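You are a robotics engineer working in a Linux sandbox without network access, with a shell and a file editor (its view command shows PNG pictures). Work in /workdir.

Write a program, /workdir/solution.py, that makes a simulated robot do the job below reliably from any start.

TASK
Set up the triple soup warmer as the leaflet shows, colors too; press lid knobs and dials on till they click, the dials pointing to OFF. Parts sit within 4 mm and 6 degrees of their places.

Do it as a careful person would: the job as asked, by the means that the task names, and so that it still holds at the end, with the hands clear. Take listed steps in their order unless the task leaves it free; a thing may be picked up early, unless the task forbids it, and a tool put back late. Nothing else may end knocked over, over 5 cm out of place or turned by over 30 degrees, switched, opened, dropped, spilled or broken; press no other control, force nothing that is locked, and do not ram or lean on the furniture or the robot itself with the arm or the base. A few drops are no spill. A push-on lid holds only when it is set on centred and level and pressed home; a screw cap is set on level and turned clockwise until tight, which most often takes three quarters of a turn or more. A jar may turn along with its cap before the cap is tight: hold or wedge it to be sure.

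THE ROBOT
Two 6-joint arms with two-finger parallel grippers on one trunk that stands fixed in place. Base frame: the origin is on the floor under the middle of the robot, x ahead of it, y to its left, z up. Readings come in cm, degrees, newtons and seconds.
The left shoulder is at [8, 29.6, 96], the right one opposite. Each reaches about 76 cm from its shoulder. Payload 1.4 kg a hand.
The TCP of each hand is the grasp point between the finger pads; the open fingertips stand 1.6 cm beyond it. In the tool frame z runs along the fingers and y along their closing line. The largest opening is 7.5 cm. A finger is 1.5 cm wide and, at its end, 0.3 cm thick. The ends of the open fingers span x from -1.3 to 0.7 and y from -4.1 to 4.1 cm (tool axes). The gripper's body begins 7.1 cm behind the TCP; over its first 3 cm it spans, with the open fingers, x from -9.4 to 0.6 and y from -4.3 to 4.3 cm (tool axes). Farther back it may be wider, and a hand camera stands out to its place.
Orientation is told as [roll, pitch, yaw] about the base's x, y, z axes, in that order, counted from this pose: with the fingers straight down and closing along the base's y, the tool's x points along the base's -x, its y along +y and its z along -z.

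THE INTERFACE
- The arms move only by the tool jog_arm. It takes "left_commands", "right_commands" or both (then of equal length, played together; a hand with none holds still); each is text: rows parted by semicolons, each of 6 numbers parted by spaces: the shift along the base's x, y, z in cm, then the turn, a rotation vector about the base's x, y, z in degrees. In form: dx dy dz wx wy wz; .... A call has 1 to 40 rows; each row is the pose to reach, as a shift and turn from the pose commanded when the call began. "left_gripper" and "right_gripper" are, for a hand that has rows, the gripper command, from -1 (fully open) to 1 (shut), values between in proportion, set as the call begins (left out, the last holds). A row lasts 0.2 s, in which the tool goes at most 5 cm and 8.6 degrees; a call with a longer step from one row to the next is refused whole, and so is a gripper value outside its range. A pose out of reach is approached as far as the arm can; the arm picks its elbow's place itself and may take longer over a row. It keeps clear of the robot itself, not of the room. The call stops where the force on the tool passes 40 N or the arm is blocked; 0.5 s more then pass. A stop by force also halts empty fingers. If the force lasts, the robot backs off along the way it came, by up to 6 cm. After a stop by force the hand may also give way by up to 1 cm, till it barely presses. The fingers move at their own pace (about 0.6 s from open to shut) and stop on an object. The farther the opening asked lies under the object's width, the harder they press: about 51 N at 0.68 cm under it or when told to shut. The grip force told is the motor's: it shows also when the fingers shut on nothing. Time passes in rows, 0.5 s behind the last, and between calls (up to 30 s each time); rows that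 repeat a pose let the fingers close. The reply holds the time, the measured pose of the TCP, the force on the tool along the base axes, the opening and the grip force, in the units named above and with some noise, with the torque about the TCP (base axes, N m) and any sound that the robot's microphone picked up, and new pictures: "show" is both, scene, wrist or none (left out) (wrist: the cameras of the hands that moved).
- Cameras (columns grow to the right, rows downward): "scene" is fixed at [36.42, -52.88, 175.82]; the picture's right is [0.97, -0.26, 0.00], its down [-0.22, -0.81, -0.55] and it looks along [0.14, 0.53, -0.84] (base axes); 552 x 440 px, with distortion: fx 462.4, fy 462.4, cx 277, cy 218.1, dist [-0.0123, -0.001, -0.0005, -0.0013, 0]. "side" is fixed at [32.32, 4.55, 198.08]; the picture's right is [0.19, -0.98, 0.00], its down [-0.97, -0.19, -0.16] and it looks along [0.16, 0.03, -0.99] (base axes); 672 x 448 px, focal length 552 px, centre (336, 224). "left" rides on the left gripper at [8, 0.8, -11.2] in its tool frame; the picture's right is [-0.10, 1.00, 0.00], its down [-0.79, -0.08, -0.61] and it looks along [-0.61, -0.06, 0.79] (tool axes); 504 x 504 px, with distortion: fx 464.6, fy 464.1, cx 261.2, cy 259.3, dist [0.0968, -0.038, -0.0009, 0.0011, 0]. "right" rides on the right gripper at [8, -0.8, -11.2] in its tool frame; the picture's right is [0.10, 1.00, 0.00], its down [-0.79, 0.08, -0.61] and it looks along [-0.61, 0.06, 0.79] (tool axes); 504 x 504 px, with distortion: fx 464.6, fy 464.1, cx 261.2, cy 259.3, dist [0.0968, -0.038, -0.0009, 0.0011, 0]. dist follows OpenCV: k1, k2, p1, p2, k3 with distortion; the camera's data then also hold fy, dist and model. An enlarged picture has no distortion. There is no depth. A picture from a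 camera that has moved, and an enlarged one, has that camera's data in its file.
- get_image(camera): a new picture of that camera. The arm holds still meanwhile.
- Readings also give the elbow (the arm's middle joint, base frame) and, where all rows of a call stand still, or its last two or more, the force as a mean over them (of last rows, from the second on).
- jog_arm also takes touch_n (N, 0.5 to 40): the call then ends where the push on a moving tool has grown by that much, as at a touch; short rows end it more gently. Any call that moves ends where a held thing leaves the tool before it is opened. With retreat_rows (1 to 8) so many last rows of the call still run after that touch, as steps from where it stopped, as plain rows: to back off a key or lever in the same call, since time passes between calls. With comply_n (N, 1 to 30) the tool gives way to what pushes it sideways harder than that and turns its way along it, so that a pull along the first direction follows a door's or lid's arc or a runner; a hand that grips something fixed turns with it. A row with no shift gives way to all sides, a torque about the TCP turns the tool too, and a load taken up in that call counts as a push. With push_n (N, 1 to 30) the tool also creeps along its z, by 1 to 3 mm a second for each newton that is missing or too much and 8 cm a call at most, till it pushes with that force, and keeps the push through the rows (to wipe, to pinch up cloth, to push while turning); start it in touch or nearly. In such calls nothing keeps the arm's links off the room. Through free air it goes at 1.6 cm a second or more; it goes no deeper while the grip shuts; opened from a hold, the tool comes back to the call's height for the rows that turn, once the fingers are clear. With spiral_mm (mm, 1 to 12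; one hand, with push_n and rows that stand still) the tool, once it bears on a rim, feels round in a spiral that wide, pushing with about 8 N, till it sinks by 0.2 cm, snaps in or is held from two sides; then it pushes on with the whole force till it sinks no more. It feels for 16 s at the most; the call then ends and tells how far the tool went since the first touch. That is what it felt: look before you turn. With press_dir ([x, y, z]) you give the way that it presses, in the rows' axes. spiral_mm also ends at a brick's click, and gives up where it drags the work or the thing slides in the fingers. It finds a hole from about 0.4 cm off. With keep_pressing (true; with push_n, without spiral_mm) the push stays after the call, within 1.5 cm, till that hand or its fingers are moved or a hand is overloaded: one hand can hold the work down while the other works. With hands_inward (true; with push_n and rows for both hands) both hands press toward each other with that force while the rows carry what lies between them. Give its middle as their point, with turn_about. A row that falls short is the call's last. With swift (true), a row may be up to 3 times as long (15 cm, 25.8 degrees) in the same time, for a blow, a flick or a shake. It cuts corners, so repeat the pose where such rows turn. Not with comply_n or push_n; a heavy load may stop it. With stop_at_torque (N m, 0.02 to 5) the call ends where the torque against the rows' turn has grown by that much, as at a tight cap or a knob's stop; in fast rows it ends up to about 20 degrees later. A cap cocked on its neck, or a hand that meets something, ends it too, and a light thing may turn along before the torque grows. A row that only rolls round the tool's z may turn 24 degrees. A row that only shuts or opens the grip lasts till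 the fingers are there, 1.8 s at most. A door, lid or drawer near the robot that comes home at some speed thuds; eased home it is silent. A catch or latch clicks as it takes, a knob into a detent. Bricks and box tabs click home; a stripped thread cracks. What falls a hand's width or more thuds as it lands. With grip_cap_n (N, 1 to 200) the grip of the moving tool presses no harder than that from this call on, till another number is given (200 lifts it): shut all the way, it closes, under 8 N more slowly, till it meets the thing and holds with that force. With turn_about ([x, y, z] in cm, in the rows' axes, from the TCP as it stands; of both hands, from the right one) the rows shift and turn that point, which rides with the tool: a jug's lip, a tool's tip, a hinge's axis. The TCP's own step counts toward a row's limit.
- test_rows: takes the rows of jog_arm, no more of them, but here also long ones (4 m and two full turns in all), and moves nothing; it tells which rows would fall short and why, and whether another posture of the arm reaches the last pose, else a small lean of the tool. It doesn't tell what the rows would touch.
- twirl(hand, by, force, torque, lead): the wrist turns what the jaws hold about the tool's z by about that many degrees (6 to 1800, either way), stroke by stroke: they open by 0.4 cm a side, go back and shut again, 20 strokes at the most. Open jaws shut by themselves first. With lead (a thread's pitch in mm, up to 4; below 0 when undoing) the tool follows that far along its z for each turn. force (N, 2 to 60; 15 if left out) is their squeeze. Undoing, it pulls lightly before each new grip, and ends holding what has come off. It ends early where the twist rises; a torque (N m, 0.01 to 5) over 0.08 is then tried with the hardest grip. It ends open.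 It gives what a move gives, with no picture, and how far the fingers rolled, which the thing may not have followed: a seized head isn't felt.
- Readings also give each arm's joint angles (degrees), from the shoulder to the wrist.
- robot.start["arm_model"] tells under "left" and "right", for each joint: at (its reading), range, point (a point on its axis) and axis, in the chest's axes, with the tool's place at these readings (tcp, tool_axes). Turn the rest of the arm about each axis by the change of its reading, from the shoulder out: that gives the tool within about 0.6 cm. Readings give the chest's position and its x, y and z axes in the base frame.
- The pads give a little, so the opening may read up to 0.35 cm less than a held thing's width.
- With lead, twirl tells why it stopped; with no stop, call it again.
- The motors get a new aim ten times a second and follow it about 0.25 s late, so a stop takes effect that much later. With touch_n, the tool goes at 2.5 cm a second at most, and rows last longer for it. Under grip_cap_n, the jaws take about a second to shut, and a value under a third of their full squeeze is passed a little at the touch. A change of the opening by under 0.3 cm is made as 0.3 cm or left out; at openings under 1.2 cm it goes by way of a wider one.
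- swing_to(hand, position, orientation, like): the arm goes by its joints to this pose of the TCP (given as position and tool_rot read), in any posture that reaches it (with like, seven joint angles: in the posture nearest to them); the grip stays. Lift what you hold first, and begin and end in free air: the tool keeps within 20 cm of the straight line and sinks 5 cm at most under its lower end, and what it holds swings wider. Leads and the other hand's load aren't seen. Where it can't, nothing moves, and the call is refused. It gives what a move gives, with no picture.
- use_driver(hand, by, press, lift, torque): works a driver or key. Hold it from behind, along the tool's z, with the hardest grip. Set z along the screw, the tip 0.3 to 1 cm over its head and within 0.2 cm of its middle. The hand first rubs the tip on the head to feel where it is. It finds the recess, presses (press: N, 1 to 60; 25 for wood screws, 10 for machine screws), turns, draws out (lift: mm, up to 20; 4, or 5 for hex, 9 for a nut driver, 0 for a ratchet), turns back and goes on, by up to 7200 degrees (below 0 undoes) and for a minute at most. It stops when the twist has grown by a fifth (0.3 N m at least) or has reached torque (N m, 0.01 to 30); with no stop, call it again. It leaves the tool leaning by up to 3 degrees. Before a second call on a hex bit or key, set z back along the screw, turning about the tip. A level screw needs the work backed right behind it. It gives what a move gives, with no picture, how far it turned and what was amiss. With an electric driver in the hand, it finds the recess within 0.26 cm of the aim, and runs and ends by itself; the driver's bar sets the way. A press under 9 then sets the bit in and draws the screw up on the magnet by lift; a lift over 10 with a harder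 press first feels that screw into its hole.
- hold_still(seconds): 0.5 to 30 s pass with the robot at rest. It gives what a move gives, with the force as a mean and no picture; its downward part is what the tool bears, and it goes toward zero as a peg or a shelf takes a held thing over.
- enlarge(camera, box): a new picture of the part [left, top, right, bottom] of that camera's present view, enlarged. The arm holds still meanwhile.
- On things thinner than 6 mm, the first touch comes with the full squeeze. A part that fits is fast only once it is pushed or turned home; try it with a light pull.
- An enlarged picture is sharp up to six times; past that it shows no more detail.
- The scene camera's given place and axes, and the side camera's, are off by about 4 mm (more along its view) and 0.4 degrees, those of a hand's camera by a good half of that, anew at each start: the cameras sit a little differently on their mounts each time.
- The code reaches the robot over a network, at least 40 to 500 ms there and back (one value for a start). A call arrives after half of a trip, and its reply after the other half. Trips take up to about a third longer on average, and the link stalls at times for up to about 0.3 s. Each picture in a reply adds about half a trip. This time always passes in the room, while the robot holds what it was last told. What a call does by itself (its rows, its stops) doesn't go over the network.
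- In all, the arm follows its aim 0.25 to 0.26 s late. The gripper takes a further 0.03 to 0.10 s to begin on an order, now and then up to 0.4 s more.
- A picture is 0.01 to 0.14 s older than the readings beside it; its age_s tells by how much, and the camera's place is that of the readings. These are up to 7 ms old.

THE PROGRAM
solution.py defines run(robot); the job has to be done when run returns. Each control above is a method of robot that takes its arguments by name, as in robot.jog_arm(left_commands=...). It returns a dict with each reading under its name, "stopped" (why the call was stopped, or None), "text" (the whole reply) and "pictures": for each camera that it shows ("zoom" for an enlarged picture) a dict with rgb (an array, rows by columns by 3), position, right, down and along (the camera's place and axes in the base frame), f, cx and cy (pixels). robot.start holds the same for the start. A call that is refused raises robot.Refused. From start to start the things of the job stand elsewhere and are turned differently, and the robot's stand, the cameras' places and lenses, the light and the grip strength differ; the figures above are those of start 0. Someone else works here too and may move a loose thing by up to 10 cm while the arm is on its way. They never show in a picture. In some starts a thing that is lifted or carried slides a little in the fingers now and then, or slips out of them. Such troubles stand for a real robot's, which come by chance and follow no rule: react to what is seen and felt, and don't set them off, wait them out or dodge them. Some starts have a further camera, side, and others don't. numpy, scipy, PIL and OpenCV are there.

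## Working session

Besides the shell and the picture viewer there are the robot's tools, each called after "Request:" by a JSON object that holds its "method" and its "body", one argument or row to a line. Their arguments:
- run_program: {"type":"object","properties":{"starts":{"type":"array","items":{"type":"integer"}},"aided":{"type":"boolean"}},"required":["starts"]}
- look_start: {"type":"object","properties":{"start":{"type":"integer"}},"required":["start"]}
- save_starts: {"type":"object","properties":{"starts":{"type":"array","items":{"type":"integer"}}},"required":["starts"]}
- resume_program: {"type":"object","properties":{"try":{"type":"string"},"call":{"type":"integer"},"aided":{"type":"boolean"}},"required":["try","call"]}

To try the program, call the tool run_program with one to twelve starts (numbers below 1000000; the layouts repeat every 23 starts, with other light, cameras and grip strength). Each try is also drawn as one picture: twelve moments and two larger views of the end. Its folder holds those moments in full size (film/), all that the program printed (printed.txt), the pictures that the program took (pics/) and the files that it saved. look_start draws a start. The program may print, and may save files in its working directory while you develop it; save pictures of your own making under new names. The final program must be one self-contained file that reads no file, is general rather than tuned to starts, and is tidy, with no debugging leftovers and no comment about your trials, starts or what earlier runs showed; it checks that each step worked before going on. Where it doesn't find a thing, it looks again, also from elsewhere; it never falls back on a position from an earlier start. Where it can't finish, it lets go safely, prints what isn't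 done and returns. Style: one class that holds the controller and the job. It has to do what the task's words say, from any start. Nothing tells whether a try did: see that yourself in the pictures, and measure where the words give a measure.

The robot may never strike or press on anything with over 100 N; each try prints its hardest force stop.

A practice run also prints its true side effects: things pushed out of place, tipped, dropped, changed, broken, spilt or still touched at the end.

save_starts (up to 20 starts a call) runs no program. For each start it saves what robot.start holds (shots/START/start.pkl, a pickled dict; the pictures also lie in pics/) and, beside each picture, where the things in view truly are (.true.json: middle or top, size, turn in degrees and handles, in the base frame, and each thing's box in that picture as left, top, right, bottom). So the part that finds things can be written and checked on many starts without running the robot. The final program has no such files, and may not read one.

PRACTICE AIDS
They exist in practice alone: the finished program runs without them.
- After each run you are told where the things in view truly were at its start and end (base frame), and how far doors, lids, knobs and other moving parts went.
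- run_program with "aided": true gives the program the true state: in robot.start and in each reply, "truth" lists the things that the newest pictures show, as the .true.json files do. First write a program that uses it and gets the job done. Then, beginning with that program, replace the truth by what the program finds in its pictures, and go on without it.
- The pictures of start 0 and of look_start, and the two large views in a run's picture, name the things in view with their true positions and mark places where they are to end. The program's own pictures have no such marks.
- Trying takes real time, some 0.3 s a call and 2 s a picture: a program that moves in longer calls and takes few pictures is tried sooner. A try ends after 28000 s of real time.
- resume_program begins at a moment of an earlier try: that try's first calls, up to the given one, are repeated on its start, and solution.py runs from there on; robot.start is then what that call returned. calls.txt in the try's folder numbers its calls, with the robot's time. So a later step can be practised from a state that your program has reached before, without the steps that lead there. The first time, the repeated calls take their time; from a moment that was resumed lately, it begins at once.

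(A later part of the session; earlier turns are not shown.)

```bash
cd /workdir; wc -l src/*.py; cat src/a_geometry.py src/b_kit.py
```

```text
  253 src/a_geometry.py
  185 src/b_kit.py
  262 src/c_helpers.py
  326 src/d_estimate.py
  190 src/e_motion.py
  598 src/f_job.py
 1814 total
"""Set up the triple soup warmer with two soft arms.

Every thing, camera and hand is a frame in one Kalman filter. Pictures correct the
frames by matching edge models, so the hands' pose errors are learnt on the way.
Each part is then looked at, gripped, measured in the hand, aligned over its seat,
set down or pressed home, and checked. Units are cm, degrees and newtons.
"""
from contextlib import suppress
from functools import cache
from itertools import chain
from types import SimpleNamespace as Record

import cv2
import numpy as np
from scipy.optimize import linear_sum_assignment
from scipy.spatial import ConvexHull
from scipy.spatial.transform import Rotation

# ---------------------------------------------------------------- rigid motions

DOWN = np.diag([-1.0, 1.0, -1.0])
UP = np.array([0.0, 0.0, 1.0])


def turn(vector):
    return Rotation.from_rotvec(vector, degrees=True).as_matrix()


def turn_vector(matrix):
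    return Rotation.from_matrix(matrix).as_rotvec(degrees=True)


def rigid(rotation=np.eye(3), position=(0, 0, 0)):
    pose = np.eye(4)
    pose[:3, :3], pose[:3, 3] = rotation, position
    return pose


def at(x=0.0, y=0.0, z=0.0, yaw=0.0):
    return rigid(turn([0, 0, yaw]), (x, y, z))


def inverse(pose):
    return rigid(pose[:3, :3].T, -pose[:3, :3].T @ pose[:3, 3])


def carry(pose, points):
    return np.asarray(points, float) @ pose[:3, :3].T + pose[:3, 3]


def carry_each(poses, points):
    return points @ poses[:, :3, :3].transpose(0, 2, 1) + poses[:, None, :3, 3]


def screw(twist, pivot=np.zeros(3)):
    """The motion that turns about the pivot by twist[3:] and shifts it by twist[:3]."""
    rotation = turn(twist[3:])
    return rigid(rotation, pivot + twist[:3] - rotation @ pivot)


def between(start, end):
    """The twist about the start's origin that leads from one pose to the other."""
    return np.r_[end[:3, 3] - start[:3, 3], turn_vector(end[:3, :3] @ start[:3, :3].T)]


def lever(arm):
    """Maps a twist about some point to the same twist about that point plus arm."""
    matrix = np.eye(6)
    matrix[:3, 3:] = np.radians(np.cross(np.eye(3), arm)).T
    return matrix


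def in_world(pose):
    """Maps a twist in a frame's own axes to one in world axes about the world's origin."""
    return lever(-pose[:3, 3]) @ np.kron(np.eye(2), pose[:3, :3])


def heading(pose):
    return np.degrees(np.arctan2(pose[1, 0] - pose[0, 1], pose[0, 0] + pose[1, 1]))


def lean(pose):
    return np.degrees(np.arccos(np.clip(pose[2, 2], -1, 1)))


def levelled(pose):
    return at(*pose[:3, 3], heading(pose))


def steadied(pose):
    return levelled(pose) if lean(pose) < 4 else pose


def wrap(angle, period=360):
    return (angle + period / 2) % period - period / 2


def unit(vectors):
    return vectors / (np.linalg.norm(vectors, axis=-1, keepdims=True) + 1e-12)


def pointing(azimuth, tilt):
    """Tool axes with level jaws and the fingers tilted from straight down toward azimuth."""
    return turn([0, 0, azimuth]) @ turn([0, -tilt, 0]) @ DOWN


# ---------------------------------------------------------------- edge and solid models

SAMPLE_STEP = 0.08


def edge(centres, tangents, radius=0.0, slope=0.0):
    """Edge samples: sharp ones, or with a radius the two outlines of a round surface."""
    count = len(centres)
    rank = (np.arange(count) * 0.618034 + 0.3) % 1
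    sides = (1, -1) if np.any(radius) else (1,)
    return np.vstack([np.c_[centres, unit(np.broadcast_to(tangents, (count, 3))),
                            np.broadcast_to(radius, count), np.full(count, slope),
                            np.full(count, side), rank] for side in sides])


def spread_along(length):
    count = max(2, int(length / SAMPLE_STEP))
    return (np.arange(count) + 1.0) / (count + 1)


def line(*corners, radius=0.0):
    corners = np.array(corners, float)
    return np.vstack([edge(a + np.outer(spread_along(np.linalg.norm(b - a)), b - a), b - a, radius)
                      for a, b in zip(corners, corners[1:])])


def ring(radius, z, x=0.0, y=0.0):
    angle = 2 * np.pi * spread_along(2 * np.pi * radius)
    cos, sin = np.cos(angle), np.sin(angle)
    return edge(np.c_[x + radius * cos, y + radius * sin, z + 0 * cos], np.c_[-sin, cos, 0 * cos])


def flank(low, high, x=0.0, y=0.0):
    """The outlines of an upright cone between two (radius, z) rings."""
    (r0, z0), (r1, z1) = low, high
    length = np.hypot(r1 - r0, z1 - z0)
    share, slope = spread_along(length), (r0 - r1) / length
    radius = (r0 + share * (r1 - r0)) * length / (z1 - z0)
    z = z0 + share * (z1 - z0) - slope * radius
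    return edge(np.c_[x + 0 * z, y + 0 * z, z], UP, radius, slope)


def rim(half_x, half_y, z, x=0.0, y=0.0):
    signs = ((-1, -1), (1, -1), (1, 1), (-1, 1), (-1, -1))
    return line(*[(x + i * half_x, y + j * half_y, z) for i, j in signs])


def posts(half_x, half_y, z0, z1, x=0.0, y=0.0):
    return np.vstack([line((x + i * half_x, y + j * half_y, z0), (x + i * half_x, y + j * half_y, z1))
                      for i in (-1, 1) for j in (-1, 1)])


def block(half_x, half_y, z0, z1, x=0.0, y=0.0):
    return np.array([(x + i * half_x, y + j * half_y, z) for i in (-1, 1) for j in (-1, 1) for z in (z0, z1)])


def drum(*profile, x=0.0, y=0.0, sides=16):
    angle = np.arange(sides) * 2 * np.pi / sides
    return np.vstack([np.c_[x + r * np.cos(angle), y + r * np.sin(angle), z + 0 * angle] for r, z in profile])


def beam(start, end, radius):
    corners = np.vstack([np.eye(3), -np.eye(3), unit(block(1, 1, -1, 1))]) * radius
    return np.vstack([start + corners, end + corners])


def solid(corners):
    """A convex solid as its planes, with a ball round it."""
    planes = np.unique(ConvexHull(corners).equations.round(5), axis=0)
    centre = corners.mean(0)
    return Record(planes=planes, centre=centre, size=np.linalg.norm(corners - centre, axis=1).max())


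def skin(corners, step):
    """Points on the surface of a convex solid, about one step apart."""
    points = []
    for triangle in corners[ConvexHull(corners).simplices]:
        n = int(np.linalg.norm(triangle - np.roll(triangle, 1, 0), axis=1).max() / step) + 1
        points += [np.dot((i, j, n - i - j), triangle) / n for i in range(n + 1) for j in range(n + 1 - i)]
    points = np.vstack([corners, points])
    return points[np.unique(np.round(points / step), axis=0, return_index=True)[1]]


def shape(edges, bodies, open_bodies=(), step=1.0):
    """A thing's edges, the solids that hide what lies behind it, and those and the points that can collide."""
    solids = [solid(body) for body in bodies]
    return Record(edges=np.vstack(edges), solids=solids, bulk=solids + [solid(body) for body in open_bodies],
                  cloud=np.vstack([skin(body, step) for body in [*bodies, *open_bodies]]))


def placed(solids, pose):
    back = inverse(pose)
    return [Record(planes=s.planes @ back, centre=carry(pose, s.centre), size=s.size) for s in solids]


def gaps(solids, poses, cloud, enough=3.0):
    """The least distance of a cloud of points from each solid (rows) at each of its poses (columns)."""
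    points = carry_each(poses, cloud).reshape(-1, 3)
    squares, least = (points ** 2).sum(1), np.full((len(solids), len(poses)), enough)
    for row, s in zip(least, solids):
        near = np.flatnonzero(squares - 2 * points @ s.centre < (s.size + enough) ** 2 - s.centre @ s.centre)
        np.minimum.at(row, near // len(cloud), (points[near] @ s.planes[:, :3].T + s.planes[:, 3]).max(1))
    return least


def hidden(solids, points, eye):
    """Which points lie behind a solid as seen from the eye."""
    rays = eye - points
    directions = unit(rays)
    covered = np.zeros(len(points), bool)
    for s in solids:
        offset = s.centre - eye
        near = np.flatnonzero(~covered & (offset @ offset - (directions @ offset) ** 2 < s.size ** 2))
        if len(near):
            height = points[near] @ s.planes[:, :3].T + s.planes[:, 3] + 0.03
            rate = rays[near] @ s.planes[:, :3].T
            cross = -height / np.where(np.abs(rate) < 1e-9, 1e-9, rate)
            enter = np.where(rate <= -1e-9, cross, 0).max(1)
            leave = np.where(rate > -1e-9, cross, 1).min(1)
            covered[near] = np.maximum(enter, 0) < np.minimum(leave, 1)
    return covered


def heights(solids, points, floor):
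    """The highest surface of the solids, or the floor, at each (x, y)."""
    highest = np.full(len(points), floor)
    for s in solids:
        rise = np.where(np.abs(s.planes[:, 2]) < 1e-6, 1e-6, s.planes[:, 2])
        z = -(points @ s.planes[:, :2].T + s.planes[:, 3]) / rise
        top = z[:, rise > 0].min(1)
        highest = np.where(top > z[:, rise < 0].max(1), np.maximum(highest, top), highest)
    return highest


def outline(edges, eye):
    """Where edge samples appear from the eye: points, their outward normals, and which exist."""
    centre, axis, radius, slope, side = edges[:, :3], edges[:, 3:6], edges[:, 6], edges[:, 7], edges[:, 8]
    distance = np.linalg.norm(eye - centre, axis=1)
    sight = (eye - centre) / distance[:, None]
    across = unit(np.cross(axis, sight))
    toward = np.cross(across, axis)
    facing = (toward * sight).sum(1)
    a = (radius / distance - slope * (axis * sight).sum(1)) / np.maximum(facing, 1e-6)
    b = 1 - slope ** 2 - a ** 2
    normal = slope[:, None] * axis + a[:, None] * toward + (side * np.sqrt(np.abs(b)))[:, None] * across
    return centre + radius[:, None] * normal, normal, np.where(b > 0.05, facing, 0)


# ---------------------------------------------------------------- the kit, as measured

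TABLE, TRAY, LEDGE, DECK = 74.0, 0.8, 3.6, 7.2
BAYS = (13.5, 0.0, -13.5)
SLOT, PIN, SOCKET, CUP_RING = (-9.5, 3.2), (-9.4, -3.4), (7.17, 0.0), (9.03, -6.77)


def warmer_shape():
    edges = [rim(6.5, 21.5, DECK), posts(6.5, 21.5, LEDGE, DECK),
             line((-6.6, -21.45, 3.57), (-12.2, -21.45, 3.57), (-12.2, 21.45, 3.57), (-6.6, 21.45, 3.57)),
             ring(2.55, 5.32, *CUP_RING), ring(2.28, 5.32, *CUP_RING), ring(2.55, 2.03, *CUP_RING),
             flank((2.55, 2.03), (2.55, 5.32), *CUP_RING)]
    bodies = [block(6.5, 21.5, 0, DECK), block(2.9, 21.5, 0, LEDGE, -9.4),
              drum((2.55, 2.03), (2.55, 5.32), x=CUP_RING[0], y=CUP_RING[1])]
    for y in BAYS:
        slot, pin, socket = ((px, py + y) for px, py in (SLOT, PIN, SOCKET))
        edges += [ring(5.215, DECK, 0, y), flank((0.29, LEDGE), (0.29, 4.68), *pin),
                  rim(0.68, 2.67, 4.72, *slot), rim(0.455, 2.46, 4.72, *slot), posts(0.68, 2.67, LEDGE, 4.72, *slot),
                  rim(0.64, 1.555, 7.17, *socket), posts(0.64, 1.555, 4.5, 7.17, *socket)]
        bodies += [block(0.68, 2.67, LEDGE, 4.72, *slot), block(0.2, 0.2, LEDGE, 4.8, *pin),
                   block(0.64, 1.555, 4.5, 7.17, *socket)]
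    return shape(edges, bodies, step=6)


def tray_shape(half_x, half_y, holders=()):
    edges, bodies = [rim(half_x - 0.06, half_y - 0.06, TRAY - 0.06)], [block(half_x, half_y, 0, TRAY)]
    for y, hx, hy, top in holders:
        edges += [rim(hx, hy, top, 0, y), posts(hx, hy, TRAY, top, 0, y)]
        bodies.append(block(hx, hy, TRAY, top, 0, y))
    return shape(edges, bodies, step=6)


def dial_shape():
    return shape([ring(1.365, 1.8), ring(1.495, 0), flank((1.495, 0.05), (1.495, 1.6))],
                 [drum((1.495, 0), (1.495, 1.6), (1.365, 1.8))])


def knob_shape():
    return shape([ring(1.405, 2.14), ring(0.88, 0), flank((0.86, 0), (0.98, 0.61)),
                  flank((0.98, 0.61), (1.36, 1.29)), flank((1.36, 1.29), (1.405, 2.14))],
                 [drum((0.86, 0), (0.98, 0.61)), drum((0.98, 0.61), (1.36, 1.29), (1.405, 2.14), (0.6, 2.36))])


def marker_shape():
    return shape([rim(0.285, 2.285, 3.79), rim(0.285, 2.285, 0.01), posts(0.285, 2.285, 0, 3.8)],
                 [block(0.28, 2.29, 0, 3.8)])


def rest_shape():
    half = [(2.0, 3.6), (2.0, 6.9), (1.907, 7.3), (1.57, 7.76), (1.01, 7.93)]
    loop = half + [(-y, z) for y, z in half[::-1]]
    edges = [line(*[(x, y, z) for y, z in loop], radius=0.152) for x in (-0.657, 0.657)]
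    edges += [rim(0.856, 2.36, 3.53), rim(0.856, 2.36, 2.29), posts(0.856, 2.36, 2.4, 3.4),
              rim(0.278, 1.185, 0), posts(0.278, 1.185, 0, 2.2)]
    return shape(edges, [block(0.856, 2.36, 2.29, 3.53), block(0.278, 1.185, 0, 2.29)],
                 [np.array([(x, 1.08 * y, z + 0.15) for y, z in loop for x in (-0.83, 0.83)])])


def cup_shape():
    return shape([ring(2.02, 7.95), ring(1.895, 7.98), ring(2.02, 0), flank((2.035, 0), (2.035, 8))],
                 [drum((2.03, 0), (2.03, 7.95))])


def crock_shape():
    return shape([ring(5.615, 7.16), ring(4.68, 7.16), ring(5.645, 6.3), ring(4.7, 0.33),
                  flank((4.68, 0.5), (5.05, 6.3))],
                 [drum((4.63, 0), (5.0, 6.33), sides=24), drum((5.64, 6.33), (5.62, 7.17), sides=24)])


def lid_shape():
    return shape([ring(5.2, 0.975), ring(5.2, 0.73), ring(4.09, 1.08), ring(0.895, 2.83), ring(0.895, 1.85),
                  flank((0.895, 1.85), (0.895, 2.83)), flank((0.38, 2.83), (0.38, 3.85))],
                 [drum((5.2, 0.73), (5.2, 0.975), sides=24), drum((0.895, 1.85), (0.895, 2.83)),
                  block(0.25, 0.25, 2.83, 4)], [drum((4.4, 0), (4.1, 1.1), (1, 1.8))])


def finger_shape(side):
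    """One finger, with its pad in the plane y = 0 and its back toward side."""
    back = [(x, side * y, z) for x, y, z in ((0.65, 0.32, 1.35), (0.73, 0.5, 0), (0.79, 0.61, -1),
                                             (0.84, 0.86, -2), (0.93, 1.41, -3.5))]
    front = [(x, side * 0.06, z) for x, z in ((-0.72, 1.35), (-1.91, 0), (-3.14, -2), (-4.1, -3.5))]
    sections = [[(near, 0, z), (near, side * thick, z), (far, 0, z), (far, side * thin, z)]
                for z, near, far, thick, thin in ((1.6, 0.65, -0.45, 0.28, 0.25), (0, 0.7, -1.88, 0.48, 0.35),
                                                  (-1.5, 0.8, -2.8, 0.7, 0.45), (-5.6, 1, -5.4, 2.4, 1))]
    return shape([line(*back), line(*front)],
                 [np.vstack(sections[:3]), np.vstack(sections[2:]), block(5, 1.4, -7.1, -5.6, -4.4, side * 1.4)])


def camera_bodies(mount):
    return [carry(mount, block(1, 1, -1, 1)), beam(np.array([-2, 0, -12.3]), mount[:3, 3], 0.5)]


HAND_BODIES = [block(5, 4.3, -10.1, -6.2, -4.4), drum((3, -20), (3, -10), x=-4.4, sides=8)]
HAND_SOLIDS = [solid(body) for body in HAND_BODIES]
HAND_SCREEN = solid(beam(np.array([-3, 0, -9]), np.array([-4.4, 0, -20]), 9))
FINGERS = finger_shape(1), finger_shape(-1)
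SHAPES = dict(warmer=warmer_shape(), tray=tray_shape(14, 13.5),
              rack=tray_shape(3.5, 21, [(y, 0.52, 2.69, 1.95) for y in (-3.5, -10.5, -17.5)]
                              + [(y, 0.66, 1.52, 2.95) for y in (3.5, 10.5, 17.5)]),
              dial=dial_shape(), knob=knob_shape(), marker=marker_shape(), rest=rest_shape(),
              cup=cup_shape(), crock=crock_shape(), lid=lid_shape())

# The boards of the kit: their shape, the side of the warmer to search first, and the parts that they bring.
BOARDS = {
    "warmer": ("warmer", None, []),
    "crock tray": ("tray", (-6, 40), [("crock", 7.2, -6.8), ("crock", -7.2, 6.8), ("crock", 7.2, 6.8),
                                      ("cup", -7.2, -6.8)]),
    "lid tray": ("tray", (-6, -38), [("lid", -7.2, -6.8), ("lid", 7.2, 6.8), ("lid", 7.2, -6.8)]
                 + [(kind, x, 11 - 4.8 * i) for kind, x in (("dial", -10.5), ("knob", -4.5)) for i in range(3)]),
    "rack": ("rack", (-18, 0), [("rest", 0, y) for y in (17.5, 10.5, 3.5)]
             + [("marker", 0, y) for y in (-3.5, -10.5, -17.5)]),
}

# The leaflet's steps in their order, each with its seats from left to right, and the colours in that order.
LEAFLET = {
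    "dial": [(PIN[0], PIN[1] + y, LEDGE) for y in BAYS],
    "marker": [(SLOT[0], SLOT[1] + y, LEDGE) for y in BAYS],
    "rest": [(SOCKET[0], y, 5.0) for y in BAYS],
    "cup": [(*CUP_RING, 2.5)],
    "crock": [(0, y, 1.6) for y in BAYS],
    "lid": [(0, 0, 6.44)] * 3,
    "knob": [(0, 0, 2.83)] * 3,
}
STACKED_ON = {"lid": "crock", "knob": "lid"}
SIDES, COLOURS, TINTS = ("left", "middle", "right"), ("cream", "red", "green"), (0.05, 0.42, -0.11)
MOST_TRIES, MOST_MOVES = 8, 70


def leaflet_seats():
    seats = []
    for kind, spots in LEAFLET.items():
        lower = [seat for seat in seats if seat.kind == STACKED_ON.get(kind)] or [None] * 3
        seats += [Record(name=f"{side} {kind}" if len(spots) > 1 else kind, kind=kind, pose=at(*spot), bay=bay,
                         colour=colour, below=below, part=None)
                  for spot, side, colour, bay, below in zip(spots, SIDES, COLOURS, BAYS, lower)]
    return seats


HOLLOWS = dict(warmer=[((0, y, 1.6), 5.2) for y in BAYS], crock=[((0, 0, 0.5), 4.68)])

# Where to read the colours, and the patch of a dial's face that holds its pointer.
COLOURED = dict(crock=drum((5.15, 7.2), (5.68, 6.75)),
                marker=np.array([(x, y, z) for x, z in ((-0.3, 3.4), (0, 3.82), (0.3, 3.4))
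                                 for y in np.linspace(-1.9, 1.9, 12)]))
DIAL_FACE = 1.82
STRIPE = np.array([[(x, y, DIAL_FACE) for y in np.linspace(-0.35, 0.35, 29)] for x in np.linspace(-1.15, -0.2, 12)])
SPOKES = np.array([carry(at(yaw=yaw), STRIPE[:6].mean(1)) for yaw in range(0, 360, 2)])

# The offsets at which a seat may lie from where it is believed to be, and which of them a try at each would catch.
MISSES = np.mgrid[-0.6:0.61:0.05, -0.6:0.61:0.05].reshape(2, -1).T
CATCHES = np.linalg.norm(MISSES[:, None] - MISSES, axis=2) < 0.17


def handling(width, opening, tips, entry, play=0.1, drops=(0.1,), grips=((0, 0, 0),), weight=0.1, symmetry=0,
             flat=False, press=False, falls=(90, 180), shy=0.0):
    """How a kind of part is handled.

    width, opening: between the pads, holding and coming down; tips: height of the fingertips on the part;
    grips: the pads' places ahead of and beside its axis, and their skew; entry, play: the depth of its seat and how
    well it must be lined up; drops: heights to let go at; symmetry: the turn after which it looks the same (0 if
    round); flat: it is gripped square and can't stand alone; falls: how far it is tipped when it has fallen;
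    shy: how far the pads then stay back from its axis, to keep the fingertips off the ground.
    """
    return Record(**locals())


HANDLING = dict(
    dial=handling(3.0, 4.6, 0.4, 1.25, symmetry=360, press=True),
    marker=handling(4.6, 6.2, 1.9, 1.15, symmetry=360, flat=True, falls=(90,), shy=0.8),
    rest=handling(4.35, 6.0, 5.5, 2.17, 0.1, (0.1, 0.6, 1.1, 1.5), ((0.35, 0, 0), (-0.25, 0, 18.2), (-0.25, 0, -18.2)),
                  symmetry=180, flat=True, falls=(90,), shy=0.45),
    cup=handling(4.07, 5.3, 6.7, 2.8, 0.13, (0.2, 0.7, 1.2, 1.7), ((-0.15, 0, 0),), weight=0.85),
    crock=handling(1.15, 2.6, 5.9, 5.6, 0.2, (0.15,), ((0, -5.15, 0), (0, 5.15, 0)), weight=3.3, falls=(81, 180)),
    lid=handling(1.8, 3.8, 1.95, 0.75, 0.14, weight=1.2, falls=(148,)),
    knob=handling(2.8, 4.4, 0.7, 1.2, press=True, falls=(80, 180), shy=0.3),
)

# Space to keep out of, and where the hands wait and look from, as position, then azimuth and tilt.
ROOM = [solid(block(45, 70, 50, TABLE, 81.5, 18)), solid(block(60, 10, 50, 150, 50, -62))]
LEAFLET_SPACE = solid(np.array([(x, y, z) for x, z in ((13, 0), (25, 35), (45, 35), (45, 0)) for y in (-30, 30)]))
WITHIN_BOTH_REACHES = np.array([30, 10])
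PARKS = dict(left=((34, 42, 104), (-30, 38)), right=((31, -29, 104), (48, 45)))
OUTLOOKS = [("left", (44, 18, 98), (-10, 5)), ("right", (44, -16, 95), (15, 5)), ("left", (46, 50, 99), (25, 10)),
            ("left", (40, 28, 100), (0, 5)), ("left", (40, 6, 100), (-25, 5)), ("right", (42, -4, 98), (45, 15))]
```

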